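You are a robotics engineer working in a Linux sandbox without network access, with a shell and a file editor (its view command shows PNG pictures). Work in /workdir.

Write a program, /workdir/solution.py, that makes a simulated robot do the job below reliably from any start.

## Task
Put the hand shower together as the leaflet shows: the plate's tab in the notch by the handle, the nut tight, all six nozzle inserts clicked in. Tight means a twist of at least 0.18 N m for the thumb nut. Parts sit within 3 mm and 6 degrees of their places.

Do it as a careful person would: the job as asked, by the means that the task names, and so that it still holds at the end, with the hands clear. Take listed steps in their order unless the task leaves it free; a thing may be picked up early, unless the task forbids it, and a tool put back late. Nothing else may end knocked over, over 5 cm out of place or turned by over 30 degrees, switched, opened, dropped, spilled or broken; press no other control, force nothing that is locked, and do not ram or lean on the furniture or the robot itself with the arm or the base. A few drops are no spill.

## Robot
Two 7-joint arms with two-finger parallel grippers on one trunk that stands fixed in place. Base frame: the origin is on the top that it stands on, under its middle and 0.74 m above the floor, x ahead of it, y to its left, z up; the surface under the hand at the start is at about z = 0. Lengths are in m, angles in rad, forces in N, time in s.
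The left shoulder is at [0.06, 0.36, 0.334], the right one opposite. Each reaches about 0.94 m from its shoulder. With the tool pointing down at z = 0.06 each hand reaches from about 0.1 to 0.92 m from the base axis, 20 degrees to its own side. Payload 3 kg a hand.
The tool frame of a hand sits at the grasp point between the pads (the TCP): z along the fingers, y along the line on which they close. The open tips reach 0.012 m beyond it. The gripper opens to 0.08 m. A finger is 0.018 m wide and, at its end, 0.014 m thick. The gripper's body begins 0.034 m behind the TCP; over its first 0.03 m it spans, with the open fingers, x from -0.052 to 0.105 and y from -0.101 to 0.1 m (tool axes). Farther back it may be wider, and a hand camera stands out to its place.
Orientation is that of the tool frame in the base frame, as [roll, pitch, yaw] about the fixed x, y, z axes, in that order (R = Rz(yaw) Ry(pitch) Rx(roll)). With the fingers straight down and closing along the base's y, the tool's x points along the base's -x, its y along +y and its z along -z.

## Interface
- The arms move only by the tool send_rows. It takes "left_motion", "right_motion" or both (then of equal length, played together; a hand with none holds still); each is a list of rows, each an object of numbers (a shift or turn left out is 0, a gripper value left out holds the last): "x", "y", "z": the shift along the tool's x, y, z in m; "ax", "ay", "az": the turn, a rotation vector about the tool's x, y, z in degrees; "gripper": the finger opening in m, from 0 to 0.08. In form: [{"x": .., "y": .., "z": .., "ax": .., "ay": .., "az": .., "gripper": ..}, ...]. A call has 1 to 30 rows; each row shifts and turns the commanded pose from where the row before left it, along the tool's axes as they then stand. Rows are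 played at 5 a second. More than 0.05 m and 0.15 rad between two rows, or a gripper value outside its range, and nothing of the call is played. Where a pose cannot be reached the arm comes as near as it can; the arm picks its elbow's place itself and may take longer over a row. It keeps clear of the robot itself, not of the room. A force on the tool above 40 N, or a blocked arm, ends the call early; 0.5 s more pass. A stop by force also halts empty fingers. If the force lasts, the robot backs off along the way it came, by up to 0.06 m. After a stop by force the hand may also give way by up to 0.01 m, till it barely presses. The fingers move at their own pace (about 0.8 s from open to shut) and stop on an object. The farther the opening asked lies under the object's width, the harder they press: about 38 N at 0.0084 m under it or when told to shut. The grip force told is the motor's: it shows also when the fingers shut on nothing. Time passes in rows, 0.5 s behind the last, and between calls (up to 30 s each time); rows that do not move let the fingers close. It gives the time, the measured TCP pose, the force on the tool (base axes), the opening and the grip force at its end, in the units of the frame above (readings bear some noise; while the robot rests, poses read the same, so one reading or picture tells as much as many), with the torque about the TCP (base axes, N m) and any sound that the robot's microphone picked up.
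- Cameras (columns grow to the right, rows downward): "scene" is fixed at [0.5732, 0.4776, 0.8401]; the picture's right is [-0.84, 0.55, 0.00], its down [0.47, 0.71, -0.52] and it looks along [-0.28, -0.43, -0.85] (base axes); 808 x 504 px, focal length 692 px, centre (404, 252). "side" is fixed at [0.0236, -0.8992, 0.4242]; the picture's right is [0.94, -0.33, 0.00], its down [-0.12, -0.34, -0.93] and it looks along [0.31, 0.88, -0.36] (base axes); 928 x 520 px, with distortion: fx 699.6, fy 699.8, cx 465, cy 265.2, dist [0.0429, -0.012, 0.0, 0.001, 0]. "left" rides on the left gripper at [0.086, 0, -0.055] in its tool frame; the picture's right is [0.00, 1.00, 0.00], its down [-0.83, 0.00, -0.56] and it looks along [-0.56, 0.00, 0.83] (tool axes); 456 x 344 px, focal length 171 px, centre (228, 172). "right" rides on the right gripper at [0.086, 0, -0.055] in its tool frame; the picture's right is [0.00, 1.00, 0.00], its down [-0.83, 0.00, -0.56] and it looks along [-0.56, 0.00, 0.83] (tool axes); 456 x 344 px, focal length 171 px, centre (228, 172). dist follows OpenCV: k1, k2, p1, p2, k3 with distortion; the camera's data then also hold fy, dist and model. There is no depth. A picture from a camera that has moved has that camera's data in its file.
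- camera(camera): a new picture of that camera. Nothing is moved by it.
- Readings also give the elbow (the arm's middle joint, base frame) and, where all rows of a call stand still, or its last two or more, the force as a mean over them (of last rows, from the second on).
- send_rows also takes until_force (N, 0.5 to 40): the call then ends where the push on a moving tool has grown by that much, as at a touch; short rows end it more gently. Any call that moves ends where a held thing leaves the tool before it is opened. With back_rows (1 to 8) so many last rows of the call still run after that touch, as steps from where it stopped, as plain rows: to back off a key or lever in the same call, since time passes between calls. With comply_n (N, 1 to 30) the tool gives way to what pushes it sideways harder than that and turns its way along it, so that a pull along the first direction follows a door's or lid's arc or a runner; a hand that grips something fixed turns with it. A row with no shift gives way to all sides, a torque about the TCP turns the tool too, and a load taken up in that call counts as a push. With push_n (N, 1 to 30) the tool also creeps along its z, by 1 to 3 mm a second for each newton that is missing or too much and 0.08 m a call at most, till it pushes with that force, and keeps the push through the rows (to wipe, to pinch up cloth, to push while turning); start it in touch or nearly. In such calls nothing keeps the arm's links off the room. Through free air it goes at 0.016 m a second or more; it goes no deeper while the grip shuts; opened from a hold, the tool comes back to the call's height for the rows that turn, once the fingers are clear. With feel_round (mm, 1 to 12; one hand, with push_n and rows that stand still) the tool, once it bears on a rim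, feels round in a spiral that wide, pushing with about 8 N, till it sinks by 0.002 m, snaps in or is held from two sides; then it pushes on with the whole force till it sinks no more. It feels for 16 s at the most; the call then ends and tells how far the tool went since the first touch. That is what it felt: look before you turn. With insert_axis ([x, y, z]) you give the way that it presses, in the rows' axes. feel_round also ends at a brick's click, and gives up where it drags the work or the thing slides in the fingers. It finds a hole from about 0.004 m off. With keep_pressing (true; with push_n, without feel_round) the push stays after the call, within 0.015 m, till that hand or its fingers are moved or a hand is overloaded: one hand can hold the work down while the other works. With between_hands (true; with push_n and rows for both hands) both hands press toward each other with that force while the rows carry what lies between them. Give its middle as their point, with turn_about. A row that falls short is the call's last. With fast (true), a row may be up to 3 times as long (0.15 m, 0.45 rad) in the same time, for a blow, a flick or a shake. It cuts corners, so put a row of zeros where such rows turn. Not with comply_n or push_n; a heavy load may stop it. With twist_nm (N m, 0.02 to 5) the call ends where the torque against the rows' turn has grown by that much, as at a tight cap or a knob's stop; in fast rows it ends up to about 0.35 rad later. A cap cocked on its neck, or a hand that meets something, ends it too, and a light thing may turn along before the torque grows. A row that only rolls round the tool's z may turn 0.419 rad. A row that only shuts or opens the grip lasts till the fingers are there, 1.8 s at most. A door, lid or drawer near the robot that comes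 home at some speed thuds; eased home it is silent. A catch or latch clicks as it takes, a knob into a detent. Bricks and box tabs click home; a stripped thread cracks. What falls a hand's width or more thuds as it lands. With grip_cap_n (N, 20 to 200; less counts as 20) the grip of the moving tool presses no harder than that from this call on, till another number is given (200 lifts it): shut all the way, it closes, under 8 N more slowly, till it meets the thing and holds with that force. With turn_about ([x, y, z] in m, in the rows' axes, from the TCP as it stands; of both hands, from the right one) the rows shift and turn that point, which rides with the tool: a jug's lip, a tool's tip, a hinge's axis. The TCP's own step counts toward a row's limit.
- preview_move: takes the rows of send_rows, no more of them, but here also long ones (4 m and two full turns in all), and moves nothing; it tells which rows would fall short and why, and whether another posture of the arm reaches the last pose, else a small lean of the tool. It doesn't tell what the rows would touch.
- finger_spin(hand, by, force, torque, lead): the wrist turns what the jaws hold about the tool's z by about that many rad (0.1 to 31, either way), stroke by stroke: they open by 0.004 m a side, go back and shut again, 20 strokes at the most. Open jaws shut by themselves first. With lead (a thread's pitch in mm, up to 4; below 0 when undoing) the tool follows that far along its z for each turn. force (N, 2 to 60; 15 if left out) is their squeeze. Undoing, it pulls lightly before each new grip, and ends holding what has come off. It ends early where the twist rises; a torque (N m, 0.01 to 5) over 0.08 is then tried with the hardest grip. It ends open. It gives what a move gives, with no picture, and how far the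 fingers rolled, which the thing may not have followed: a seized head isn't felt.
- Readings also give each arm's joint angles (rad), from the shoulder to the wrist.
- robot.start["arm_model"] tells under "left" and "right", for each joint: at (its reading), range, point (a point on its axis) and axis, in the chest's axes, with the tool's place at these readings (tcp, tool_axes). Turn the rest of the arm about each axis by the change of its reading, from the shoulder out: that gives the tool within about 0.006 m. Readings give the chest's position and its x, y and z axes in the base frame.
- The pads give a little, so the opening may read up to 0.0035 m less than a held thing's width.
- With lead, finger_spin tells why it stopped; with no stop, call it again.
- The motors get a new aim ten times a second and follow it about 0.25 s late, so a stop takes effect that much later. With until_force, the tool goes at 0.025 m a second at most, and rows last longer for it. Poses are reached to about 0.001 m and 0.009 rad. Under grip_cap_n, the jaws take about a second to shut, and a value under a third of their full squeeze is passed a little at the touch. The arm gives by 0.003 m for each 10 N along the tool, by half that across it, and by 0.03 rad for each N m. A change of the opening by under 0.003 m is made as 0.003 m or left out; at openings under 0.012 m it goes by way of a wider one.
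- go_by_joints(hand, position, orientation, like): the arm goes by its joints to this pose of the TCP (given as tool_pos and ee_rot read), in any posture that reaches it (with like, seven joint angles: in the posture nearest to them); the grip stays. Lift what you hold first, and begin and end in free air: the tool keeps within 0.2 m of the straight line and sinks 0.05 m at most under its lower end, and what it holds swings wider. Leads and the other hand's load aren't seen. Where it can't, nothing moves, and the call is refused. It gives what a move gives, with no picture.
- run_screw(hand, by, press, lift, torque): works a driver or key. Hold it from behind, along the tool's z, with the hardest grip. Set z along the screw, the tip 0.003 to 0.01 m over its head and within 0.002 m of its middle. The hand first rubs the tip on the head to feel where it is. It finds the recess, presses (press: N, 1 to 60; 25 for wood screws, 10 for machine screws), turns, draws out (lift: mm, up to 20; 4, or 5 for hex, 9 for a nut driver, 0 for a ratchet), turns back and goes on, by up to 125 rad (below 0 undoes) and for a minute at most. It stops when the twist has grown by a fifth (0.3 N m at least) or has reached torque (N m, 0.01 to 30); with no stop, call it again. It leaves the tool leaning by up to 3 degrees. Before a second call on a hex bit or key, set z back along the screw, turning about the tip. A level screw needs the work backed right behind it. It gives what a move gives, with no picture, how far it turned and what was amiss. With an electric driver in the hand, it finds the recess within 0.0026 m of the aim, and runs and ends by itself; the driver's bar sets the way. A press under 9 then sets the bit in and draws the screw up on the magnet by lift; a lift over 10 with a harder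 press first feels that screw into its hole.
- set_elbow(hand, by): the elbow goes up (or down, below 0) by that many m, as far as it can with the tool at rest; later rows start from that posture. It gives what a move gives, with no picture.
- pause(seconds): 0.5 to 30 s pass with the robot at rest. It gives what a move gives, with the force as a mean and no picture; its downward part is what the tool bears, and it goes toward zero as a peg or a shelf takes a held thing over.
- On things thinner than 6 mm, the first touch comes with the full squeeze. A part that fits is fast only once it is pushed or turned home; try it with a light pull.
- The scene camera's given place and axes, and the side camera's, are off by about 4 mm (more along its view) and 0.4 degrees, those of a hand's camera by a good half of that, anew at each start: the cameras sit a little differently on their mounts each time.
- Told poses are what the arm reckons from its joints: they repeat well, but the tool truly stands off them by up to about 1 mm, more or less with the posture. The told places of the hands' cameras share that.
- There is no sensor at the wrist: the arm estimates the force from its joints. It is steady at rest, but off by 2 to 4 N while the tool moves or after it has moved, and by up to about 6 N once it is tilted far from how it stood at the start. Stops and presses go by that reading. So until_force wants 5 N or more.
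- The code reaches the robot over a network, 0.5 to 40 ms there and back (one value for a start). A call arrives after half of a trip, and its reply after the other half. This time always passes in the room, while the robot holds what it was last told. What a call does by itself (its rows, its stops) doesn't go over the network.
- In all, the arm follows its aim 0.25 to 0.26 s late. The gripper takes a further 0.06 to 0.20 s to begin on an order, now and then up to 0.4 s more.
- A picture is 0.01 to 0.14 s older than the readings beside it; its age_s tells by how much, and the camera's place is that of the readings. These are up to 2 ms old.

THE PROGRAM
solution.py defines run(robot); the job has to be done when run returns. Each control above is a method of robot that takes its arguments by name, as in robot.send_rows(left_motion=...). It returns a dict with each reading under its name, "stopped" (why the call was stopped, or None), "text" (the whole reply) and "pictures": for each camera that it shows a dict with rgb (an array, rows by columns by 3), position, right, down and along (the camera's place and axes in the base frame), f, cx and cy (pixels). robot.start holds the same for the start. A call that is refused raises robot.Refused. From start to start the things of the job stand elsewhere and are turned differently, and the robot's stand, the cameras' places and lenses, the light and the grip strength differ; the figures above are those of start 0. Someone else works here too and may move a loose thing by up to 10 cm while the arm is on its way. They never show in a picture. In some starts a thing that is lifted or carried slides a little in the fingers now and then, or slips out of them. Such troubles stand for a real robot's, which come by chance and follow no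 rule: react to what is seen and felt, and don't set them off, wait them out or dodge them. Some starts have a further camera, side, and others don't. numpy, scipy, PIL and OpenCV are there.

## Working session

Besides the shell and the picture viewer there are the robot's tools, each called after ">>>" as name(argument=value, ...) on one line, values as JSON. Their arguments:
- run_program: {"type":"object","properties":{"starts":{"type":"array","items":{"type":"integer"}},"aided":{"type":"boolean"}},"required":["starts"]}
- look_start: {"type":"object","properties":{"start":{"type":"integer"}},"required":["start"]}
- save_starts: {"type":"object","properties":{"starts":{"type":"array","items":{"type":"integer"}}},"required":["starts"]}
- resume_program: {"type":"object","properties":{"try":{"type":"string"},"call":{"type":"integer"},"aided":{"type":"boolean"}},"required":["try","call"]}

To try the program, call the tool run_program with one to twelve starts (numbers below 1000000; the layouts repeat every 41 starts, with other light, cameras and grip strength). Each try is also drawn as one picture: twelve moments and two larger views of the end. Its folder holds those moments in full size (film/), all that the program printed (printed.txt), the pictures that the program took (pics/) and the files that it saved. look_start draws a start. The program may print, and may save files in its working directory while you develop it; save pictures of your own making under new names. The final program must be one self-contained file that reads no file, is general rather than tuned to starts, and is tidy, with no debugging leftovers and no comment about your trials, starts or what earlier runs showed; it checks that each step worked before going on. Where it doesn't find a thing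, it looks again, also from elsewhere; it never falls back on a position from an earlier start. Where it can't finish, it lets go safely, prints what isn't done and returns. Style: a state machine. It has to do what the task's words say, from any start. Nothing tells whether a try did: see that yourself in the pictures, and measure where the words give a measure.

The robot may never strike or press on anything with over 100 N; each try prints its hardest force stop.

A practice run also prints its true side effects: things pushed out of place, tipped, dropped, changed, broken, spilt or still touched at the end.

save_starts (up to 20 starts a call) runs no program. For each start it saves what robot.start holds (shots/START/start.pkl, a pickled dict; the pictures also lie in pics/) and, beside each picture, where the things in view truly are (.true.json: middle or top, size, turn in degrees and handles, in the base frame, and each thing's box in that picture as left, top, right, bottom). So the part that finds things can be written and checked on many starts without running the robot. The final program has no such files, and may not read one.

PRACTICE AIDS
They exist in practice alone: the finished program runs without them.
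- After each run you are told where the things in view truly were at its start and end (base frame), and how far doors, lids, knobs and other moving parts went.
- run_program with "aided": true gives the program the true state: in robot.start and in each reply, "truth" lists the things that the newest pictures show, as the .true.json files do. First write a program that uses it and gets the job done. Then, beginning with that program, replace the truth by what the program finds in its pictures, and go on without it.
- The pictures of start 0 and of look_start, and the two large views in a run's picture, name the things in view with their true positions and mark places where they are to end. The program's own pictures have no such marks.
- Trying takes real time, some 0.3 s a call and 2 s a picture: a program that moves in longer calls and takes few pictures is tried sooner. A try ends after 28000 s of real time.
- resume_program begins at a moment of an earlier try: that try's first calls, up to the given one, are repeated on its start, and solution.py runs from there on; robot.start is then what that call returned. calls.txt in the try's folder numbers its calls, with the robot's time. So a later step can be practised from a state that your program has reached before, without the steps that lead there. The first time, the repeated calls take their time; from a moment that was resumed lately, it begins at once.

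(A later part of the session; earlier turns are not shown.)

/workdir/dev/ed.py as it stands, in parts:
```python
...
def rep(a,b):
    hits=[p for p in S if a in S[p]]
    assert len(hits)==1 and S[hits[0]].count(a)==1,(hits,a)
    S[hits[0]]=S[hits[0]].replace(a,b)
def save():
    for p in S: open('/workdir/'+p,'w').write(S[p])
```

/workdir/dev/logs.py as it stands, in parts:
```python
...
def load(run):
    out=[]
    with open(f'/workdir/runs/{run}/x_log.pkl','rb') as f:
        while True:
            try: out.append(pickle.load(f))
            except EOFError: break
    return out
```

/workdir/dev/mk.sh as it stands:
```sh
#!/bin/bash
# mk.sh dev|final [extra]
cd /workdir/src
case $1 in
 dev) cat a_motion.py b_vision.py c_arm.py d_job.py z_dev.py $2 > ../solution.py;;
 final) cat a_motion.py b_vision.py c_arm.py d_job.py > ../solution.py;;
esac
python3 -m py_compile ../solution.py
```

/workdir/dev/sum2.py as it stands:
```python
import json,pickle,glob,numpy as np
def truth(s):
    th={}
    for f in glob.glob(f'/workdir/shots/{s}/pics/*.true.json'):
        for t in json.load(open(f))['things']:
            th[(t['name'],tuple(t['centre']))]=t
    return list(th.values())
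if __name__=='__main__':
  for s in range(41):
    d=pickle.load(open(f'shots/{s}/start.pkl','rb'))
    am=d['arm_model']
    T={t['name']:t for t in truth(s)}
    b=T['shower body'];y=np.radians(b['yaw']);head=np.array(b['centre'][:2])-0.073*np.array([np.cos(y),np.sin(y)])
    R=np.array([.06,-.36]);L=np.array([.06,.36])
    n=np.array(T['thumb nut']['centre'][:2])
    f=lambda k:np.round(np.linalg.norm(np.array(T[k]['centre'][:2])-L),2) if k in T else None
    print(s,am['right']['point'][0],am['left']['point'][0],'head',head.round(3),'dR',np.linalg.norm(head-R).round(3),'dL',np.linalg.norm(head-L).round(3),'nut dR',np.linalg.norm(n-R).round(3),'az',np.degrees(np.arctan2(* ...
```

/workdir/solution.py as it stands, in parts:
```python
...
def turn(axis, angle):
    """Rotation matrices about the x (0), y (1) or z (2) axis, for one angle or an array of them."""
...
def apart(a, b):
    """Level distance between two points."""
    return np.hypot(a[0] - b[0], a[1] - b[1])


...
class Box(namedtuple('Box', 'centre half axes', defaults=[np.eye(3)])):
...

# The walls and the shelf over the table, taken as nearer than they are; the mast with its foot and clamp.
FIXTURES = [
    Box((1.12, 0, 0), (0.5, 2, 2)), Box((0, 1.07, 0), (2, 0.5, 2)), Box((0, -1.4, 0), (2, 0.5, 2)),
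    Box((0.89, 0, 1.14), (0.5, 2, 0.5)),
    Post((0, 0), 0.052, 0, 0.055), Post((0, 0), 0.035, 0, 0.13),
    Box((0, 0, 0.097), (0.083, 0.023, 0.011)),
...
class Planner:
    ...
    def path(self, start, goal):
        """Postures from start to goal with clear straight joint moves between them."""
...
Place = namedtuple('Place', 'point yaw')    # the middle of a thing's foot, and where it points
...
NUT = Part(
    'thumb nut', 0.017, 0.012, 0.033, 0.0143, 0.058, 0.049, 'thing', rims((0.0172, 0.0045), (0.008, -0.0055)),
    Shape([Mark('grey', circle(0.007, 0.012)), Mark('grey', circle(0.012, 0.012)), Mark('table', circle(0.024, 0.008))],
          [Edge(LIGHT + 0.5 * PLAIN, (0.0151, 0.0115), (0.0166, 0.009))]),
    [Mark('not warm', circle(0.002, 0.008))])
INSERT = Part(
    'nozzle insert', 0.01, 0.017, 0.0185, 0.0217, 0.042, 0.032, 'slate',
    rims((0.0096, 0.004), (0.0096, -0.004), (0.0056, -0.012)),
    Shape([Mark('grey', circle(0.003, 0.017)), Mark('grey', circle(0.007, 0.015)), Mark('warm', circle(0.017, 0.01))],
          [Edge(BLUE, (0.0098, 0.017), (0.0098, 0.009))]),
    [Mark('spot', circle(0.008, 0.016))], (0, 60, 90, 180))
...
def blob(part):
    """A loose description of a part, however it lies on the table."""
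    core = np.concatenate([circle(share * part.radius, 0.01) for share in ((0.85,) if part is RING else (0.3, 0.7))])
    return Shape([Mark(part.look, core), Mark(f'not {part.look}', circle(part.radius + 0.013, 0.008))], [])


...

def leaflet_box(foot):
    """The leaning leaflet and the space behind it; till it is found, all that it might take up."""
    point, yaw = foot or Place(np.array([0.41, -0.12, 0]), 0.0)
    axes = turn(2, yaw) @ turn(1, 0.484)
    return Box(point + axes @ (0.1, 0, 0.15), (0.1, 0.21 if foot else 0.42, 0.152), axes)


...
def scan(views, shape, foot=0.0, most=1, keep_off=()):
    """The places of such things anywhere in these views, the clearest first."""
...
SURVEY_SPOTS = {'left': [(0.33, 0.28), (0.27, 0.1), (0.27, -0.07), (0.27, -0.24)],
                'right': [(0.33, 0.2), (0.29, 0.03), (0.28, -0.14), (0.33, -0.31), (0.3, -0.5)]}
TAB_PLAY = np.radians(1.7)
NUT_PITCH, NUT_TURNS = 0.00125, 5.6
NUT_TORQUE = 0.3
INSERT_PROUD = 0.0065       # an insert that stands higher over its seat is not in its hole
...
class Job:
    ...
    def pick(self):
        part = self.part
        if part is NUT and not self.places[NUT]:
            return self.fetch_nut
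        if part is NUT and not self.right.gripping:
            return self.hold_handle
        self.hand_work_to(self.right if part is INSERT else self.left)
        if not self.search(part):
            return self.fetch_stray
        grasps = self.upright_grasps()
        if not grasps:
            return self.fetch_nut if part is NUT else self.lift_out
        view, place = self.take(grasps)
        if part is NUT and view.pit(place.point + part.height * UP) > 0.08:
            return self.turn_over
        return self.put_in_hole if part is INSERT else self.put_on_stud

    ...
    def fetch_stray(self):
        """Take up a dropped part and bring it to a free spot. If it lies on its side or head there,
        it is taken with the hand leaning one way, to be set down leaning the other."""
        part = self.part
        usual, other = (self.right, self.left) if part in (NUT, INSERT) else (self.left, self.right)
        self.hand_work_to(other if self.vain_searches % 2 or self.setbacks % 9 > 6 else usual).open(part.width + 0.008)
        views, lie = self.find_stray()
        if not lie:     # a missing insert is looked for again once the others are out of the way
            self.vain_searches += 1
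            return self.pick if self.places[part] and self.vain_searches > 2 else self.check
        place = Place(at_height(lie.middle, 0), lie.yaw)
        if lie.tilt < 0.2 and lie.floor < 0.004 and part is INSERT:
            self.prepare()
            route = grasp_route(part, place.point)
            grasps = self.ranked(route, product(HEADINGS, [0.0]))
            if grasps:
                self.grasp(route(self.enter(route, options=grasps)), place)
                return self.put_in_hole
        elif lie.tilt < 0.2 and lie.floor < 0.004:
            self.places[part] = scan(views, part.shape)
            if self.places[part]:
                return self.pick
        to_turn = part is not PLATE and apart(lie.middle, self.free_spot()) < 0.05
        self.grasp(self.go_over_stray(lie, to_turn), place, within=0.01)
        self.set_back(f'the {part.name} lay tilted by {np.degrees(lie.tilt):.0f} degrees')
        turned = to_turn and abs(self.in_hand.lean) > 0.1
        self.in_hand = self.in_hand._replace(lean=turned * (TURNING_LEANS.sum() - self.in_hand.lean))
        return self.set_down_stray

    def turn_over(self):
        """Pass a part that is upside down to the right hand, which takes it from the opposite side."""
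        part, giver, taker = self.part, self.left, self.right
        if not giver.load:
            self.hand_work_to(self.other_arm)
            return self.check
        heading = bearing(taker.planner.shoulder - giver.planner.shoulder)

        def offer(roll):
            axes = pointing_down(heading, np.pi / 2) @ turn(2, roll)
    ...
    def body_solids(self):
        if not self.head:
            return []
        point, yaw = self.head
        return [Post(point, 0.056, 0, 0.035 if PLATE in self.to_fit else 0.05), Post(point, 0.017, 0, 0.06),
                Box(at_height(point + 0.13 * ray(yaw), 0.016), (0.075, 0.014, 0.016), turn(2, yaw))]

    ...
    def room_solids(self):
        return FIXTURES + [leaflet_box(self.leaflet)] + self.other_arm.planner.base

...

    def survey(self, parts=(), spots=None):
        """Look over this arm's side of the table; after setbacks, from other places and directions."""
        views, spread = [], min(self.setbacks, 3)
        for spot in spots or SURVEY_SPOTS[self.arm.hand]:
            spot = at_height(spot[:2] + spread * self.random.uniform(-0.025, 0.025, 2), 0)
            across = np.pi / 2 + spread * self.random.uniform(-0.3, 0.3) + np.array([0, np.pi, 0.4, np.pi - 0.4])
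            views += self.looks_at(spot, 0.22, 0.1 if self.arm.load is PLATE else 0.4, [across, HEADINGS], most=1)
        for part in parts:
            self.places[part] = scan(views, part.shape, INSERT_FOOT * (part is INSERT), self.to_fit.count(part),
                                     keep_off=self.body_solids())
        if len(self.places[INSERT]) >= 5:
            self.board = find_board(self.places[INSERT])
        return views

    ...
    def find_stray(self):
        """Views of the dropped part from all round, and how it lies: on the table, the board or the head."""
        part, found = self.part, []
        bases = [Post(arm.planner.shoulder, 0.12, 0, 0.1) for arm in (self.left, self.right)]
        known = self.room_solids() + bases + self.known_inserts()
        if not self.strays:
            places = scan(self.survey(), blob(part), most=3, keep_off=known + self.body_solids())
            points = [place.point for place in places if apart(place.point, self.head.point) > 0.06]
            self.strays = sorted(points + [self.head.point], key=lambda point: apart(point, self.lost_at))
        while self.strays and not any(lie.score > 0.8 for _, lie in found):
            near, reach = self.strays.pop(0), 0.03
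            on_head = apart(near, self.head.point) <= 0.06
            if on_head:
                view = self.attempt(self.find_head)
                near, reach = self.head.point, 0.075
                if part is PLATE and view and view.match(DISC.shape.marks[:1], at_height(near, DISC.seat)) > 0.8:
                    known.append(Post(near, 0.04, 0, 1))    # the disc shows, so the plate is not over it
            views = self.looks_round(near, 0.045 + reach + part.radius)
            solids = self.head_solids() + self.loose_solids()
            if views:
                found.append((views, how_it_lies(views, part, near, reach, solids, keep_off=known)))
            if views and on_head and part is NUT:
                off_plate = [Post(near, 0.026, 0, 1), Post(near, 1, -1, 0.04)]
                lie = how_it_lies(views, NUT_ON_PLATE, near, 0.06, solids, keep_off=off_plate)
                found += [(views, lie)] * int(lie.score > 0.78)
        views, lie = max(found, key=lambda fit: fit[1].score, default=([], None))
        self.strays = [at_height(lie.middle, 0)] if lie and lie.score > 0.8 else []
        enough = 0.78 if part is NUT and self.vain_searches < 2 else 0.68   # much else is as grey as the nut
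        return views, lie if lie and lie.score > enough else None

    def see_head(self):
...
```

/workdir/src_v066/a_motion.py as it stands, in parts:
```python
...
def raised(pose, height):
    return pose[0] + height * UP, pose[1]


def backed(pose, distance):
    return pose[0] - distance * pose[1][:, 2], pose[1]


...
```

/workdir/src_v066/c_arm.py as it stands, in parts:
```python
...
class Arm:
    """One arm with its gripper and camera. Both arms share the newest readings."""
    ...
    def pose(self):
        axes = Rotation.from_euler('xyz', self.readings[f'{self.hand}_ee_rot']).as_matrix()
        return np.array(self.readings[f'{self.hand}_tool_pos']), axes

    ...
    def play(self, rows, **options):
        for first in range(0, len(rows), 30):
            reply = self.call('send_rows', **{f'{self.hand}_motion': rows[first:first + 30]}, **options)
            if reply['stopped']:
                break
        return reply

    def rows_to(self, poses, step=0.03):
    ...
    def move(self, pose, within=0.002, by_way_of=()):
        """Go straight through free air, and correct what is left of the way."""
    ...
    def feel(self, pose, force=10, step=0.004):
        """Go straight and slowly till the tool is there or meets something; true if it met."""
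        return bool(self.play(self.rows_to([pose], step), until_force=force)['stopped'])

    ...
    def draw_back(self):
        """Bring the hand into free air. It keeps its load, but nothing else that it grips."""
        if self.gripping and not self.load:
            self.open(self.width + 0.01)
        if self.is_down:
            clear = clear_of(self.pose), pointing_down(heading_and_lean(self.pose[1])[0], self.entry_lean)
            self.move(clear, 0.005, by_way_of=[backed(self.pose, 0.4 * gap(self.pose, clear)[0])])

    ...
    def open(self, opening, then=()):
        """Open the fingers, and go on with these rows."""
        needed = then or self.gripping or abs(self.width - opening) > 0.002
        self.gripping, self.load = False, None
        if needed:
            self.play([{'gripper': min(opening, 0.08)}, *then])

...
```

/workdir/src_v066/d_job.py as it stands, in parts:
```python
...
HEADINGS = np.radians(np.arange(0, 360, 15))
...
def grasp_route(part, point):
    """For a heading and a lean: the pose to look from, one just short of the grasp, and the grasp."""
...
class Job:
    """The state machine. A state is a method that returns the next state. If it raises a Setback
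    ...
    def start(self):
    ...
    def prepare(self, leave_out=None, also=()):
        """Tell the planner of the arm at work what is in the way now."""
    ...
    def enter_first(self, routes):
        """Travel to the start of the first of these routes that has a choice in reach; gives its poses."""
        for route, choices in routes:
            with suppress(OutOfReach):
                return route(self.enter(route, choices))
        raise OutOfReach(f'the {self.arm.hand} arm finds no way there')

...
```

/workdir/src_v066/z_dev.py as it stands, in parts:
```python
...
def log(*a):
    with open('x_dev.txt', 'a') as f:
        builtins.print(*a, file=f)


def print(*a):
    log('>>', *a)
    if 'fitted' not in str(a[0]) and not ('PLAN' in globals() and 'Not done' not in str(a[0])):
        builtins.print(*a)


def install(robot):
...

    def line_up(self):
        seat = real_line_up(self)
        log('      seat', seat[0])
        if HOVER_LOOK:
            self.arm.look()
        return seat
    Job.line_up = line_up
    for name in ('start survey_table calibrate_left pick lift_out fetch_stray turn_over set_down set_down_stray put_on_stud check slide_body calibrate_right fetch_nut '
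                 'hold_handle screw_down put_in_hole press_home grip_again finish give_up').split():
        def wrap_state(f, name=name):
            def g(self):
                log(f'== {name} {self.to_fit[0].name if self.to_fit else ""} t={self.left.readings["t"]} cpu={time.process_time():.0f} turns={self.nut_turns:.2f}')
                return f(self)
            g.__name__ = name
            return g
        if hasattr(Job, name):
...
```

View /workdir/dev/m.png

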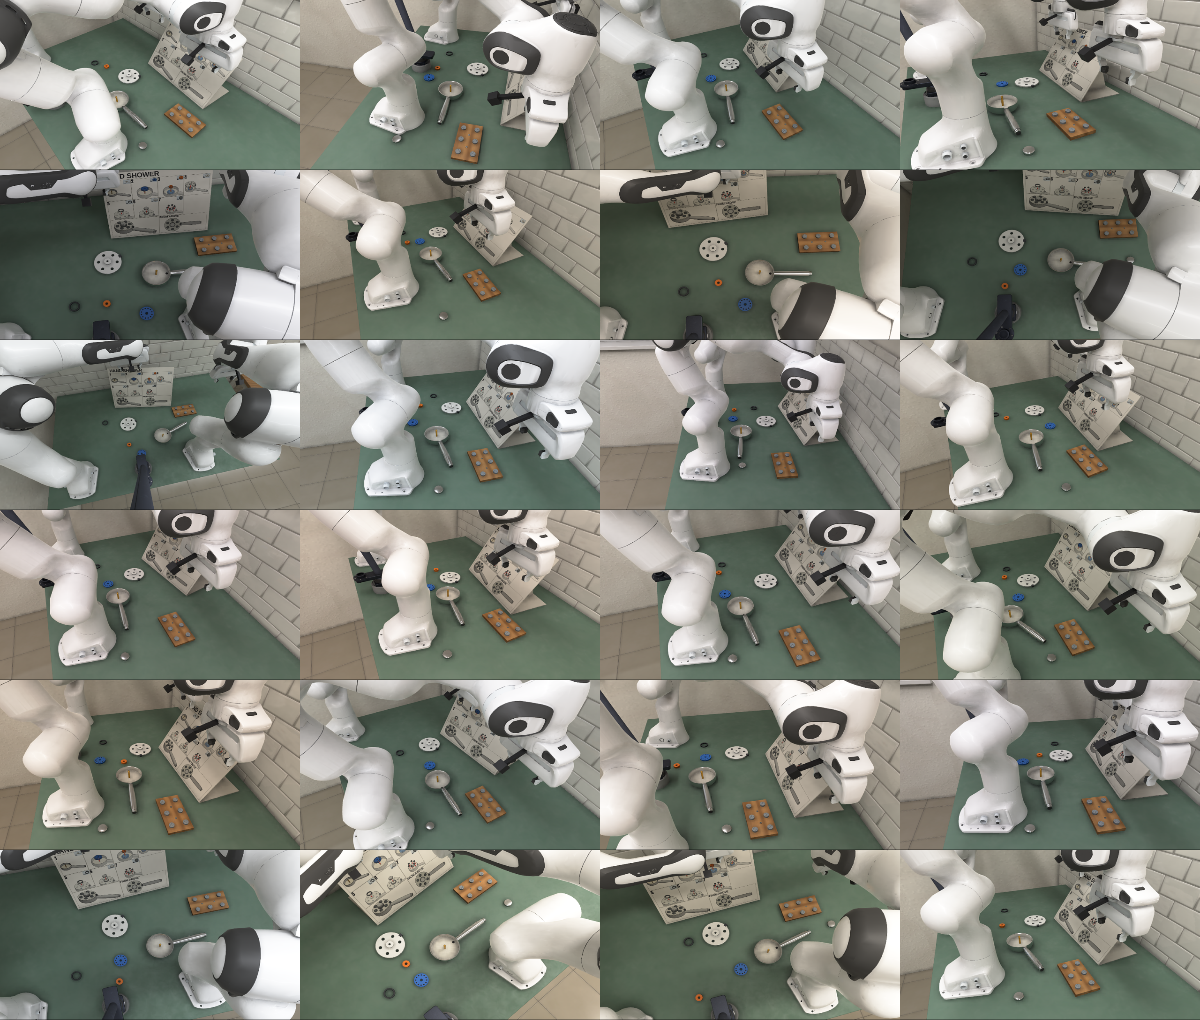

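```bash
cd /workdir; grep -n "FIXTURES\|leaflet_box" dev/*.py src/*.py | grep -v "^dev/k\|^dev/h" | head -20; cat > /tmp/e1.py <<'E'
import sys; sys.path.insert(0,'dev')
from ed import *
rep('''# The walls and the shelf over the table, taken as nearer than they are; the mast with its foot and clamp.
FIXTURES = [
    Box((1.12, 0, 0), (0.5, 2, 2)), Box((0, 1.07, 0), (2, 0.5, 2)), Box((0, -1.4, 0), (2, 0.5, 2)),
    Box((0.89, 0, 1.14), (0.5, 2, 0.5)),
''','''# The side walls and the shelf over the table, taken as nearer than they are; the mast with its foot and clamp.
FIXTURES = [
    Box((0, 1.07, 0), (2, 0.5, 2)), Box((0, -1.4, 0), (2, 0.5, 2)), Box((0.89, 0, 1.14), (0.5, 2, 0.5)),
''')
rep('''def leaflet_box(foot):
    """The leaning leaflet and the space behind it; till it is found, all that it might take up."""
    point, yaw = foot or Place(np.array([0.41, -0.12, 0]), 0.0)
    axes = turn(2, yaw) @ turn(1, 0.484)
    return Box(point + axes @ (0.1, 0, 0.15), (0.1, 0.21 if foot else 0.42, 0.152), axes)
''','''def far_solids(foot):
    """The leaning leaflet with this foot, and the wall behind it; till it is found, all that they might take up."""
    point, yaw = foot or Place(np.array([0.41, -0.12, 0]), 0.0)
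    axes = turn(2, yaw) @ turn(1, 0.484)
    wall = np.clip(point[0] + 0.18, 0.62, 0.7)
    return [Box(point + axes @ (0.1, 0, 0.15), (0.1, 0.21 if foot else 0.42, 0.152), axes),
            Box((wall + 0.5, 0, 0), (0.5, 2, 2))]
''')
rep("FIXTURES + [leaflet_box(self.leaflet)] + self","FIXTURES + far_solids(self.leaflet) + self")
rep('''(0.33, -0.31), (0.3, -0.5)]}
''','''(0.33, -0.31), (0.3, -0.5)]}
OUTER_SPOTS = {'left': [(0.14, 0.14), (0.33, 0.47), (0.5, 0.37)],      # where a dropped part may roll to
               'right': [(0.5, -0.52), (0.4, -0.76), (0.05, -0.68), (0.14, -0.14)]}
''')
rep('''        if not grasps:
            return self.fetch_nut if part is NUT else self.lift_out
''','''        if not grasps:
            return self.lift_out
''')
rep('''        if not lie:     # a missing insert is looked for again once the others are out of the way
            self.vain_searches += 1
            return self.pick if self.places[part] and self.vain_searches > 2 else self.check
''','''        if not lie:
            return self.search_widely
''')
rep('''    def turn_over(self):
''','''    def search_widely(self):
        """Look for a dropped part that has come to lie flat, out to the table's edges and the arms' bases.
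        A missing insert is looked for again once the others are out of the way."""
        self.vain_searches += 1
        if self.part is INSERT:
            return self.pick if self.places[INSERT] and self.vain_searches > 2 else self.check
        self.survey([self.part], widely=True)
        return self.lift_out if self.places[self.part] else self.check

    def turn_over(self):
''')
rep('''    def survey(self, parts=(), spots=None):''','''    def survey(self, parts=(), spots=None, widely=False):''')
rep('''        for spot in spots or SURVEY_SPOTS[self.arm.hand]:
            spot = at''','''        for spot in spots or SURVEY_SPOTS[self.arm.hand] + OUTER_SPOTS[self.arm.hand] * widely:
            spot = at''')
rep('''            places = scan(self.survey(), blob(part), most=3, keep_off=known + self.body_solids())
''','''            views = self.survey(widely=self.vain_searches > 1)
            places = scan(views, blob(part), most=3, keep_off=known + self.body_solids())
''')
rep('''        enough = 0.78 if part is NUT and self.vain_searches < 2 else 0.68   # much else is as grey as the nut
        return views, lie if lie and lie.score > enough else None
''','''        last_resort = lie and self.vain_searches > 3 and apart(lie.middle, self.head.point) < 0.08
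        enough = 0.78 if part is NUT and not last_resort else 0.68      # much else is as grey as the nut
        return views, lie if lie and lie.score > enough else None
''')
save()
E
python3 /tmp/e1.py; sed -i 's/lift_out fetch_stray turn_over/lift_out fetch_stray search_widely turn_over/' src/z_dev.py; bash dev/mk.sh final; diff sol_v066.py solution.py | grep -c '^[<>]'; cat dev/fk.sh; sed -n 1,140p dev/fake.py
```

```text
src/a_motion.py:111:FIXTURES = [
src/b_vision.py:117:def leaflet_box(foot):
src/d_job.py:501:        return FIXTURES + [leaflet_box(self.leaflet)] + self.other_arm.planner.base
43
cd /workdir; A=$(seq $1 2 $2); B=$(seq $(($1+1)) 2 $2)
(OMP_NUM_THREADS=1 python dev/fake.py $A > /tmp/fa.txt 2>&1 &  OMP_NUM_THREADS=1 python dev/fake.py $B > /tmp/fb.txt 2>&1; wait); cat /tmp/fa.txt /tmp/fb.txt | cut -c1-330
# kinematic stand-in for the robot, to exercise planning and the state machine offline
import sys,time,io,contextlib,traceback;sys.path.insert(0,'/workdir/dev')
from sum2 import truth
import pickle,numpy as np
def build():
    G={}
    exec(compile(''.join(open(f'/workdir/src/{f}.py').read() for f in ('a_motion','b_vision','b_stub','c_arm','d_job')),'sol','exec'),G);return G
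class Fake:
    class Refused(Exception):pass
    def __init__(s,G,n):
        n0,n=n,n%41;s.G=G;d=pickle.load(open(f'/workdir/shots/{n}/start.pkl','rb'));s.start=d
        s.T=[dict(t) for t in truth(n)]
        if not any(t['name']=='flow disc' for t in s.T): s.T.append(dict(name='flow disc',centre=[.13,-.05,.005],yaw=0,tilt=0,foot_top_z=[0,.009]))
        ins=[t for t in s.T if t['name']=='nozzle insert']
        if len(ins)<6:
            s.T=[t for t in s.T if t not in ins];x=min(t['centre'][0] for t in ins) if ins else .349;y=max(t['centre'][1] for t in ins) if ins else -.3
            s.T+=[dict(name='nozzle insert',centre=[x+.052*i,y-.055*j,.015],yaw=0,tilt=0,foot_top_z=[.006,.023]) for i in(0,1) for j in(0,1,2)]
        if n0>40:
            rng=np.random.default_rng(n0);RAD={'flow disc':.027,'rotor':.014,'face plate':.056,'spray ring':.02,'thumb nut':.017,'shower body':.13,'nozzle insert':.04}
            for t in s.T:
                if t['name'] in('nozzle insert','leaflet') or n0>=1000 and t['name']!='shower body':continue
                for k in range(50):
                    a=rng.uniform(0,6.3);c=np.array(t['centre'])+rng.uniform(.03 if n0<1000 else .06,.1)*np.array([np.cos(a),np.sin(a),0])
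                    lf=[u for u in s.T if u['name']=='leaflet'][0]
                    if all(np.hypot(*(c-u['centre'])[:2])>RAD[t['name']]+RAD[u['name']]+.02 for u in s.T if u is not t and u['name'] in RAD) and c[0]>.08 and c[0]+min(RAD[t['name']],.056)<lf['centre'][0]-.12 and min(np.hypot(c[0]-.06,abs(c[1])-.36)-.11,np.hypot(c[0],c[1])-.06)>min(RAD[t['name']],.07):
                        t['centre']=c;break
        s.P={h:G['Planner'](h,d['arm_model'][h]) for h in('left','right')}
        s.q={h:np.array(d[h+'_joint angles'])*G['JOINT_SIGNS'][h] for h in s.P};s.w={h:.08 for h in s.P};s.held={h:None for h in s.P};s.t=0;s.shut=dict(left=0,right=0);s.hist=[];s.calls=0;s.pics=0
    def reply(s,text='',stopped=None):
        r=dict(t=round(s.t,1),text=text,stopped=stopped);s.calls+=1
        for h in s.P:
            p,R=s.P[h].tool_pose(s.q[h]);r[h+'_tool_pos']=p;r[h+'_ee_rot']=s.G['Rotation'].from_matrix(R).as_euler('xyz');r[h+'_width']=s.w[h];r[h+'_joint angles']=s.q[h]*s.G['JOINT_SIGNS'][h];r[h+'_force']=[0,0,0];r[h+'_finger_force']=30*s.shut[h]
        return r
    def setq(s,h,q):
        p0,R0=s.P[h].tool_pose(s.q[h]);s.q[h]=q;s.hist.append((h,q));p,R=s.P[h].tool_pose(q);t=s.held[h]
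        if t and not(t['name']=='thumb nut' and t.get('on')):
            group=[t]
            if t['name']=='spray ring' and t.get('on'): group=[u for u in s.T if u.get('on') or u['name']=='shower body']
            for u in group:
                c0=np.array(u['centre']);c=p+R@R0.T@(c0-p0) if len(group)==1 else c0+(p-p0)*[1,1,0];u['centre']=c;u['foot_top_z']=[z+c[2]-c0[2] for z in u['foot_top_z']]
                if len(group)==1:D=R@R0.T;u['yaw']+=np.degrees(np.arctan2(D[1,0],D[0,0]))
    def send_rows(s,left_motion=None,right_motion=None,until_force=None,push_n=None,twist_nm=None,**k):
        G=s.G;h='left' if left_motion else 'right';p,R=s.P[h].tool_pose(s.q[h]);s.t+=1
        for r in [] if until_force==22 else left_motion or right_motion:
            s.t+=.2;p=p+R@[r.get(a,0) for a in'xyz'];R=R@G['Rotation'].from_rotvec([r.get(a,0) for a in('ax','ay','az')],degrees=True).as_matrix()
            q,m=G['follow'](s.P[h].shoulder,s.q[h][None],p[None],R[None]);s.setq(h,np.clip(q[0],*s.P[h].limits.T))
            if 'gripper' in r:
                s.t+=1;s.shut[h]=r['gripper']==0
                if r['gripper']>0:
                    s.w[h]=r['gripper']
                    if s.held[h] and s.held[h]['centre'][2]>.012 and s.held[h]['foot_top_z'][0]>.008:s.held[h]['on']=True
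                    s.held[h]=None
                else:
                    c=[t for t in s.T if np.hypot(*(np.array(t['centre'])-p)[:2])<.012 and abs(t['centre'][2]-p[2])<.02 and not(t.get('on') and t['name'] not in('spray ring','thumb nut'))];c.sort(key=lambda t:-t['centre'][2])
                    if c:s.held[h]=c[0];s.w[h]={p.name:p.width for p in(G[k] for k in('DISC','ROTOR','PLATE','RING','NUT','INSERT'))}[c[0]['name']]
                    else:s.w[h]=.026 if h=='right' else 0
        return s.reply('heard: snap' if until_force==22 else '','twist' if twist_nm==.3 else None)
    def go_by_joints(s,hand,position,orientation,like):
        G=s.G;q,m=G['follow'](s.P[hand].shoulder,(np.array(like)*G['JOINT_SIGNS'][hand])[None],np.array([position]),G['Rotation'].from_euler('xyz',orientation).as_matrix()[None])
        s.t+=1+np.abs(q[0]-s.q[hand]).max()/.75;s.setq(hand,q[0]);return s.reply()
    def preview_move(s,**k):return dict(text='every row is in reach')
    def finger_spin(s,hand,**k):
        s.held[hand]['on']=True;s.held[hand]=None;s.t+=170;s.w[hand]=.042;r=s.reply('',"the twist rose");r['fingers rolled']=30;return r
    def camera(s,camera):
        s.G['TRUTH'][:]=[dict(t) for t in s.T];s.pics+=1;return dict(pictures={camera:None},truth=s.G['TRUTH'])
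if __name__=='__main__':
    G=build()
    for n in map(int,sys.argv[1:]):
        r=Fake(G,n);out=io.StringIO();t=time.time()
        with contextlib.redirect_stdout(out):
            try:G['run'](r)
            except Exception:traceback.print_exc(file=out)
        L=[l for l in out.getvalue().split('\n') if l and 'fitted' not in l and 'snap' not in l]
        if L==['The hand shower is put together.']: print(n,end=' ',flush=True);continue
        print('\n',n,f'cpu {time.time()-t:.0f} sim {r.t:.0f}',len(L),[l[:70] for l in dict.fromkeys(L)][-4:],[(t['name'][-5:],np.round(t['centre'][:2],2).tolist()) for t in r.T if not t.get('on') and t['name'][-3:] not in('ert','let')][:3] if 'put together' not in L[-1] else '',flush=True)
```

```bash
cd /workdir; python3 - <<'E'
import pickle
plan={31:[('thumb nut','b'),('thumb nut',('L',.625,.40))],
      25:[('thumb nut','o'),('thumb nut',('L',.12,.16))],
      22:[('thumb nut',('R',.6,-.7)),('thumb nut',('L',.17,.30))],
      24:[('spray ring',('L',.6,.38)),('thumb nut',('R',.0,-.68))],
      28:[('thumb nut','b'),('nozzle insert',('R',.58,-.72))],
      30:[('flow disc',('L',.35,.56)),('thumb nut',('R',.07,-.16))],
      32:[('rotor',('L',.62,.36)),('thumb nut','o')],
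      35:[('thumb nut',('R',.3,-.86)),('thumb nut',('L',.56,.3))],
      9:[('thumb nut','b'),('thumb nut','o')]}
T={}
for n,p in plan.items():
    d=pickle.load(open(f'shots/{n}/start.pkl','rb')); T[round(d['left_tool_pos'][0]+d['right_tool_pos'][1],3)]=p
print(len(T))
open('src/t_far.py','w').write('''

PLAN = %r


def run(robot):
    global JOB
    install(robot)
    JOB = job = Job(robot)
    key = robot.start['left_tool_pos'][0] + robot.start['right_tool_pos'][1]
    todo = list(PLAN[min(PLAN, key=lambda k: abs(k - key))])
    real_lift = Arm.lift

    def lift(arm):
        if todo and todo[0] == (job.part.name, 'b'):
            todo.pop(0)
            arm.play(arm.rows_to([backed(arm.pose, 0.006)], 0.002))
            log('#### drop b')
            arm.open(job.part.width + 0.01)
            return
        real_lift(arm)
    Arm.lift = lift
    for name in ('set_down', 'put_on_stud', 'put_in_hole'):
        def state(real=getattr(job, name), name=name):
            arm, part = job.arm, job.part
            if arm.load and todo and todo[0][0] == part.name and todo[0][1] != 'b':
                kind = todo[0][1]
                if kind == 'o' or kind[0] == arm.hand[0].upper():
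                    todo.pop(0)
                    job.setbacks = 0
                    if kind != 'o':
                        job.prepare()
                        spot = np.array([kind[1], kind[2], 0.002])
                        try:
                            down = job.enter_first((grasp_route(None, spot), product(HEADINGS, [l])) for l in (0, .3, -.3, .5))[-1]
                            arm.move(raised(down, 0.028))
                            arm.feel(raised(down, 0.004), 6)
                        except OutOfReach as e:
                            log('#### not reached', e)
                    log(f'#### drop {kind} of {part.name} at {arm.pose[0].round(3)}')
                    arm.open(part.width + 0.012, then=[{}] * 3)
                    arm.draw_back()
            elif not todo and arm.load and part is INSERT:
                builtins.print('RECOVERED')
                return None
            return real()
        state.__name__ = name
        setattr(job, name, state)
    job.run()
''' % T)
E
bash dev/mk.sh dev t_far.py; OMP_NUM_THREADS=1 python3 dev/fake.py 25 31
```

```text
9
25 31 
```

>>> run_program(starts=[31,25,22,24,28,30,32,35,9], aided=true)

```text
start 31: the program ran to its end; ended at 704 s after 512 calls; force stops 0; side effects: hs nozzle4 is still touched; picture: runs/067_start31/film.png
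truly, at the start (base frame, m): shower body middle [0.207, -0.247, 0.028], turned -90.0 degrees; flow disc middle [0.148, -0.025, 0.005], turned -104.0 degrees; rotor middle [0.232, 0.023, 0.006], turned -83.0 degrees; face plate middle [0.334, -0.001, 0.01], turned -82.0 degrees; spray ring middle [0.333, 0.142, 0.004], turned -118.0 degrees; nozzle insert middle [0.349, -0.375, 0.015], turned -90.0 degrees; nozzle insert middle [0.349, -0.43, 0.015], turned -90.0 degrees; nozzle insert middle [0.349, -0.485, 0.015], turned -90.0 degrees; nozzle insert middle [0.401, -0.375, 0.015], turned -90.0 degrees; nozzle insert middle [0.401, -0.43, 0.015], turned -90.0 degrees; nozzle insert middle [0.401, -0.485, 0.015], turned -90.0 degrees; thumb nut middle [0.13, -0.454, 0.006], turned -122.0 degrees; leaflet middle [0.568, -0.159, 0.133], turned -90.0 degrees
truly, at the end (base frame, m): shower body middle [0.281, 0.038, 0.028], turned -106.0 degrees; flow disc middle [0.301, 0.109, 0.017], turned -91.0 degrees; rotor middle [0.301, 0.109, 0.027], turned -112.0 degrees; face plate middle [0.3, 0.106, 0.04], turned -107.0 degrees; spray ring middle [0.302, 0.11, 0.044], turned 52.0 degrees; nozzle insert middle [0.349, -0.375, 0.015], turned -90.0 degrees; nozzle insert middle [0.349, -0.43, 0.015], turned -90.0 degrees; nozzle insert middle [0.349, -0.485, 0.015], turned -90.0 degrees; nozzle insert middle [0.401, -0.375, 0.015], turned -90.0 degrees; nozzle insert middle [0.402, -0.429, 0.077], turned -90.0 degrees; nozzle insert middle [0.401, -0.485, 0.015], turned -90.0 degrees; thumb nut middle [0.301, 0.109, 0.055], turned -130.0 degrees; leaflet middle [0.568, -0.159, 0.133], turned -90.0 degrees
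RECOVERED

start 25: the program ran to its end; ended at 651 s after 472 calls; force stops 0; side effects: hs nozzle0 is still touched; picture: runs/067_start25/film.png
truly, at the start (base frame, m): shower body middle [0.245, -0.287, 0.028], turned -99.0 degrees; flow disc middle [0.209, -0.099, 0.005], turned -100.0 degrees; rotor middle [0.311, 0.051, 0.006], turned -66.0 degrees; face plate middle [0.346, -0.062, 0.01], turned -81.0 degrees; spray ring middle [0.221, 0.038, 0.004], turned -60.0 degrees; nozzle insert middle [0.349, -0.425, 0.015], turned -90.0 degrees; nozzle insert middle [0.349, -0.48, 0.015], turned -90.0 degrees; nozzle insert middle [0.349, -0.535, 0.015], turned -90.0 degrees; nozzle insert middle [0.401, -0.425, 0.015], turned -90.0 degrees; nozzle insert middle [0.401, -0.48, 0.015], turned -90.0 degrees; nozzle insert middle [0.401, -0.535, 0.015], turned -90.0 degrees; thumb nut middle [0.108, -0.515, 0.006], turned -62.0 degrees; leaflet middle [0.559, -0.243, 0.133], turned -95.0 degrees
truly, at the end (base frame, m): shower body middle [0.289, 0.037, 0.028], turned -99.0 degrees; flow disc middle [0.301, 0.109, 0.017], turned -123.0 degrees; rotor middle [0.301, 0.109, 0.027], turned -53.0 degrees; face plate middle [0.301, 0.106, 0.04], turned -100.0 degrees; spray ring middle [0.302, 0.109, 0.044], turned -108.0 degrees; nozzle insert middle [0.349, -0.425, 0.077], turned -90.0 degrees; nozzle insert middle [0.349, -0.48, 0.015], turned -90.0 degrees; nozzle insert middle [0.349, -0.535, 0.015], turned -90.0 degrees; nozzle insert middle [0.401, -0.425, 0.015], turned -90.0 degrees; nozzle insert middle [0.401, -0.48, 0.015], turned -90.0 degrees; nozzle insert middle [0.401, -0.535, 0.015], turned -90.0 degrees; thumb nut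 middle [0.301, 0.109, 0.055], turned -84.0 degrees; leaflet middle [0.559, -0.243, 0.133], turned -95.0 degrees
RECOVERED

start 22: the program ran to its end; ended at 617 s after 443 calls; force stops 0; side effects: hs nozzle5 is still touched; picture: runs/067_start22/film.png
truly, at the start (base frame, m): shower body middle [0.19, -0.191, 0.028], turned -96.0 degrees; flow disc middle [0.161, 0.045, 0.005], turned -130.0 degrees; rotor middle [0.173, 0.146, 0.006], turned -91.0 degrees; face plate middle [0.35, -0.003, 0.01], turned -71.0 degrees; spray ring middle [0.296, 0.161, 0.004], turned -75.0 degrees; nozzle insert middle [0.349, -0.325, 0.015], turned -90.0 degrees; nozzle insert middle [0.349, -0.38, 0.015], turned -90.0 degrees; nozzle insert middle [0.349, -0.435, 0.015], turned -90.0 degrees; nozzle insert middle [0.401, -0.325, 0.015], turned -90.0 degrees; nozzle insert middle [0.401, -0.38, 0.015], turned -90.0 degrees; nozzle insert middle [0.401, -0.435, 0.015], turned -90.0 degrees; thumb nut middle [0.186, -0.366, 0.006], turned -73.0 degrees; leaflet middle [0.571, -0.022, 0.133], turned -82.0 degrees
truly, at the end (base frame, m): shower body middle [0.272, 0.042, 0.028], turned -116.0 degrees; face plate middle [0.303, 0.106, 0.04], turned -116.0 degrees; spray ring middle [0.305, 0.109, 0.044], turned -154.0 degrees; nozzle insert middle [0.349, -0.325, 0.015], turned -90.0 degrees; nozzle insert middle [0.349, -0.38, 0.015], turned -90.0 degrees; nozzle insert middle [0.349, -0.435, 0.015], turned -90.0 degrees; nozzle insert middle [0.401, -0.325, 0.015], turned -90.0 degrees; nozzle insert middle [0.401, -0.38, 0.015], turned -90.0 degrees; nozzle insert middle [0.4, -0.434, 0.078], turned -90.0 degrees; thumb nut middle [0.304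, 0.108, 0.055], turned 108.0 degrees; leaflet middle [0.571, -0.022, 0.133], turned -82.0 degrees
RECOVERED

start 24: the program ran to its end; ended at 692 s after 503 calls; force stops 0; side effects: hs nozzle3 is still touched; picture: runs/067_start24/film.png
truly, at the start (base frame, m): shower body middle [0.197, -0.231, 0.028], turned -97.0 degrees; flow disc middle [0.19, -0.021, 0.005], turned -111.0 degrees; rotor middle [0.097, 0.011, 0.006], turned -67.0 degrees; face plate middle [0.348, 0.005, 0.01], turned -83.0 degrees; spray ring middle [0.171, 0.17, 0.004], turned -102.0 degrees; nozzle insert middle [0.349, -0.375, 0.015], turned -90.0 degrees; nozzle insert middle [0.349, -0.43, 0.015], turned -90.0 degrees; nozzle insert middle [0.349, -0.485, 0.015], turned -90.0 degrees; nozzle insert middle [0.401, -0.375, 0.015], turned -90.0 degrees; nozzle insert middle [0.401, -0.43, 0.015], turned -90.0 degrees; nozzle insert middle [0.401, -0.485, 0.015], turned -90.0 degrees; thumb nut middle [0.135, -0.475, 0.006], turned -88.0 degrees; leaflet middle [0.58, -0.04, 0.133], turned -79.0 degrees
truly, at the end (base frame, m): shower body middle [0.282, 0.039, 0.028], turned -107.0 degrees; flow disc middle [0.303, 0.109, 0.017], turned -106.0 degrees; rotor middle [0.302, 0.109, 0.027], turned -138.0 degrees; face plate middle [0.302, 0.106, 0.04], turned -106.0 degrees; spray ring middle [0.303, 0.11, 0.044], turned -39.0 degrees; nozzle insert middle [0.349, -0.375, 0.015], turned -90.0 degrees; nozzle insert middle [0.349, -0.43, 0.015], turned -90.0 degrees; nozzle insert middle [0.349, -0.485, 0.015], turned -90.0 degrees; nozzle insert middle [0.401, -0.375, 0.078], turned -90.0 degrees; nozzle insert middle [0.401, -0.43, 0.015], turned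 -90.0 degrees; nozzle insert middle [0.401, -0.485, 0.015], turned -90.0 degrees; thumb nut middle [0.303, 0.109, 0.055], turned -55.0 degrees; leaflet middle [0.58, -0.04, 0.133], turned -79.0 degrees
RECOVERED

start 28: the program ran to its end; ended at 775 s after 561 calls; force stops 0; side effects: hs nozzle3 is still touched; picture: runs/067_start28/film.png
truly, at the start (base frame, m): shower body middle [0.246, -0.316, 0.028], turned -95.0 degrees; flow disc middle [0.138, -0.076, 0.005], turned -115.0 degrees; rotor middle [0.249, -0.118, 0.006], turned -128.0 degrees; face plate middle [0.349, -0.032, 0.01], turned -100.0 degrees; spray ring middle [0.168, 0.09, 0.004], turned -117.0 degrees; nozzle insert middle [0.349, -0.425, 0.015], turned -90.0 degrees; nozzle insert middle [0.349, -0.48, 0.015], turned -90.0 degrees; nozzle insert middle [0.349, -0.535, 0.015], turned -90.0 degrees; nozzle insert middle [0.401, -0.425, 0.015], turned -90.0 degrees; nozzle insert middle [0.401, -0.48, 0.015], turned -90.0 degrees; nozzle insert middle [0.401, -0.535, 0.015], turned -90.0 degrees; thumb nut middle [0.115, -0.481, 0.006], turned -87.0 degrees; leaflet middle [0.564, -0.233, 0.133], turned -84.0 degrees
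truly, at the end (base frame, m): shower body middle [0.296, 0.036, 0.028], turned -96.0 degrees; rotor middle [0.304, 0.109, 0.027], turned -83.0 degrees; face plate middle [0.304, 0.105, 0.04], turned -96.0 degrees; spray ring middle [0.304, 0.11, 0.044], turned -43.0 degrees; nozzle insert middle [0.583, -0.717, 0.009], turned -135.0 degrees; nozzle insert middle [0.349, -0.48, 0.015], turned -90.0 degrees; nozzle insert middle [0.349, -0.535, 0.015], turned -90.0 degrees; nozzle insert middle [0.4, -0.425, 0.077], turned -89.0 degrees; nozzle insert middle [0.401, -0.48, 0.015], turned -90.0 degrees; nozzle insert middle [0.401, -0.535, 0.015], turned -90.0 degrees; thumb nut middle [0.304, 0.109, 0.055], turned -68.0 degrees; leaflet middle [0.563, -0.23, 0.133], turned -84.0 degrees
RECOVERED

start 30: the program ran to its end; ended at 583 s after 429 calls; force stops 0; side effects: hs nozzle1 is still touched; picture: runs/067_start30/film.png
truly, at the start (base frame, m): shower body middle [0.197, -0.095, 0.028], turned -84.0 degrees; flow disc middle [0.209, 0.144, 0.005], turned -97.0 degrees; rotor middle [0.077, 0.098, 0.006], turned -117.0 degrees; face plate middle [0.364, 0.154, 0.01], turned -31.0 degrees; spray ring middle [0.207, 0.264, 0.004], turned -117.0 degrees; nozzle insert middle [0.349, -0.225, 0.015], turned -90.0 degrees; nozzle insert middle [0.349, -0.28, 0.015], turned -90.0 degrees; nozzle insert middle [0.349, -0.335, 0.015], turned -90.0 degrees; nozzle insert middle [0.401, -0.225, 0.015], turned -90.0 degrees; nozzle insert middle [0.401, -0.28, 0.015], turned -90.0 degrees; nozzle insert middle [0.401, -0.335, 0.015], turned -90.0 degrees; thumb nut middle [0.257, -0.306, 0.006], turned -70.0 degrees; leaflet middle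 [0.595, -0.089, 0.133], turned -90.0 degrees
truly, at the end (base frame, m): shower body middle [0.268, 0.044, 0.028], turned -116.0 degrees; flow disc middle [0.301, 0.11, 0.017], turned -39.0 degrees; rotor middle [0.301, 0.11, 0.027], turned -59.0 degrees; face plate middle [0.299, 0.107, 0.04], turned -115.0 degrees; spray ring middle [0.301, 0.11, 0.044], turned -21.0 degrees; nozzle insert middle [0.349, -0.225, 0.015], turned -90.0 degrees; nozzle insert middle [0.349, -0.281, 0.078], turned -90.0 degrees; nozzle insert middle [0.349, -0.335, 0.015], turned -90.0 degrees; nozzle insert middle [0.401, -0.225, 0.015], turned -90.0 degrees; nozzle insert middle [0.401, -0.28, 0.015], turned -90.0 degrees; nozzle insert middle [0.401, -0.335, 0.015], turned -90.0 degrees; thumb nut middle [0.3, 0.11, 0.055], turned 89.0 degrees; leaflet middle [0.595, -0.089, 0.133], turned -90.0 degrees
RECOVERED

start 32: the program ran to its end; ended at 601 s after 430 calls; force stops 0; side effects: hs nozzle2 is still touched; picture: runs/067_start32/film.png
truly, at the start (base frame, m): shower body middle [0.215, -0.296, 0.028], turned -86.0 degrees; flow disc middle [0.184, -0.052, 0.005], turned -103.0 degrees; rotor middle [0.094, -0.029, 0.006], turned -91.0 degrees; face plate middle [0.354, -0.061, 0.01], turned -47.0 degrees; spray ring middle [0.157, 0.137, 0.004], turned -70.0 degrees; nozzle insert middle [0.349, -0.425, 0.015], turned -90.0 degrees; nozzle insert middle [0.349, -0.48, 0.015], turned -90.0 degrees; nozzle insert middle [0.349, -0.535, 0.015], turned -90.0 degrees; nozzle insert middle [0.401, -0.425, 0.015], turned -90.0 degrees; nozzle insert middle [0.401, -0.48, 0.015], turned -90.0 degrees; nozzle insert middle [0.401, -0.535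, 0.015], turned -90.0 degrees; thumb nut middle [0.137, -0.482, 0.006], turned -87.0 degrees; leaflet middle [0.581, -0.12, 0.133], turned -86.0 degrees
truly, at the end (base frame, m): shower body middle [0.284, 0.036, 0.028], turned -102.0 degrees; flow disc middle [0.299, 0.107, 0.017], turned -163.0 degrees; face plate middle [0.298, 0.104, 0.04], turned -101.0 degrees; spray ring middle [0.299, 0.108, 0.044], turned -89.0 degrees; nozzle insert middle [0.349, -0.425, 0.015], turned -90.0 degrees; nozzle insert middle [0.349, -0.48, 0.015], turned -90.0 degrees; nozzle insert middle [0.349, -0.534, 0.078], turned -90.0 degrees; nozzle insert middle [0.401, -0.425, 0.015], turned -90.0 degrees; nozzle insert middle [0.401, -0.48, 0.015], turned -90.0 degrees; nozzle insert middle [0.401, -0.535, 0.015], turned -90.0 degrees; thumb nut middle [0.299, 0.107, 0.055], turned -151.0 degrees
RECOVERED

start 35: the program ran to its end; ended at 980 s after 707 calls; force stops 0; side effects: hs nozzle3 is still touched; picture: runs/067_start35/film.png
truly, at the start (base frame, m): shower body middle [0.24, -0.282, 0.028], turned -80.0 degrees; flow disc middle [0.09, -0.178, 0.005], turned -110.0 degrees; rotor middle [0.181, -0.019, 0.006], turned -53.0 degrees; face plate middle [0.352, -0.028, 0.01], turned -92.0 degrees; spray ring middle [0.223, 0.154, 0.004], turned -53.0 degrees; nozzle insert middle [0.349, -0.425, 0.015], turned -90.0 degrees; nozzle insert middle [0.349, -0.48, 0.015], turned -90.0 degrees; nozzle insert middle [0.349, -0.535, 0.015], turned -90.0 degrees; nozzle insert middle [0.401, -0.425, 0.015], turned -90.0 degrees; nozzle insert middle [0.401, -0.48, 0.015], turned -90.0 degrees; nozzle insert middle [0.401, -0.535, 0.015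], turned -90.0 degrees; thumb nut middle [0.153, -0.499, 0.006], turned -57.0 degrees; leaflet middle [0.565, -0.233, 0.133], turned -86.0 degrees
truly, at the end (base frame, m): shower body middle [0.305, 0.035, 0.028], turned -87.0 degrees; flow disc middle [0.301, 0.108, 0.017], turned -177.0 degrees; rotor middle [0.3, 0.108, 0.027], turned -30.0 degrees; face plate middle [0.301, 0.105, 0.04], turned -87.0 degrees; spray ring middle [0.301, 0.109, 0.044], turned -111.0 degrees; nozzle insert middle [0.349, -0.425, 0.015], turned -90.0 degrees; nozzle insert middle [0.349, -0.48, 0.015], turned -90.0 degrees; nozzle insert middle [0.349, -0.535, 0.015], turned -90.0 degrees; nozzle insert middle [0.401, -0.425, 0.077], turned -90.0 degrees; nozzle insert middle [0.401, -0.48, 0.015], turned -90.0 degrees; nozzle insert middle [0.401, -0.535, 0.015], turned -90.0 degrees; thumb nut middle [0.3, 0.108, 0.055], turned -63.0 degrees; leaflet middle [0.565, -0.233, 0.133], turned -86.0 degrees
RECOVERED

start 9: the program ran to its end; ended at 704 s after 486 calls; force stops 0; side effects: hs nozzle0 is still touched; picture: runs/067_start9/film.png
truly, at the start (base frame, m): shower body middle [0.232, -0.282, 0.028], turned -100.0 degrees; flow disc middle [0.113, -0.043, 0.005], turned -76.0 degrees; rotor middle [0.137, 0.069, 0.006], turned -73.0 degrees; face plate middle [0.378, 0.062, 0.01], turned -95.0 degrees; spray ring middle [0.204, 0.155, 0.004], turned -54.0 degrees; nozzle insert middle [0.349, -0.375, 0.015], turned -90.0 degrees; nozzle insert middle [0.349, -0.43, 0.015], turned -90.0 degrees; nozzle insert middle [0.349, -0.485, 0.015], turned -90.0 degrees; nozzle insert middle [0.401, -0.375, 0.015], turned -90.0 degrees; nozzle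 insert middle [0.401, -0.43, 0.015], turned -90.0 degrees; nozzle insert middle [0.401, -0.485, 0.015], turned -90.0 degrees; thumb nut middle [0.134, -0.508, 0.006], turned -111.0 degrees; leaflet middle [0.593, -0.165, 0.133], turned -89.0 degrees
truly, at the end (base frame, m): shower body middle [0.288, 0.04, 0.028], turned -100.0 degrees; flow disc middle [0.301, 0.112, 0.017], turned -98.0 degrees; rotor middle [0.301, 0.112, 0.027], turned 31.0 degrees; face plate middle [0.3, 0.109, 0.04], turned -100.0 degrees; spray ring middle [0.301, 0.113, 0.044], turned 156.0 degrees; nozzle insert middle [0.349, -0.376, 0.077], turned -91.0 degrees; nozzle insert middle [0.349, -0.43, 0.015], turned -90.0 degrees; nozzle insert middle [0.349, -0.485, 0.015], turned -90.0 degrees; nozzle insert middle [0.401, -0.375, 0.015], turned -90.0 degrees; nozzle insert middle [0.401, -0.43, 0.015], turned -90.0 degrees; nozzle insert middle [0.401, -0.485, 0.015], turned -90.0 degrees; thumb nut middle [0.301, 0.112, 0.055], turned -150.0 degrees; leaflet middle [0.593, -0.165, 0.133], turned -89.0 degrees
RECOVERED
```

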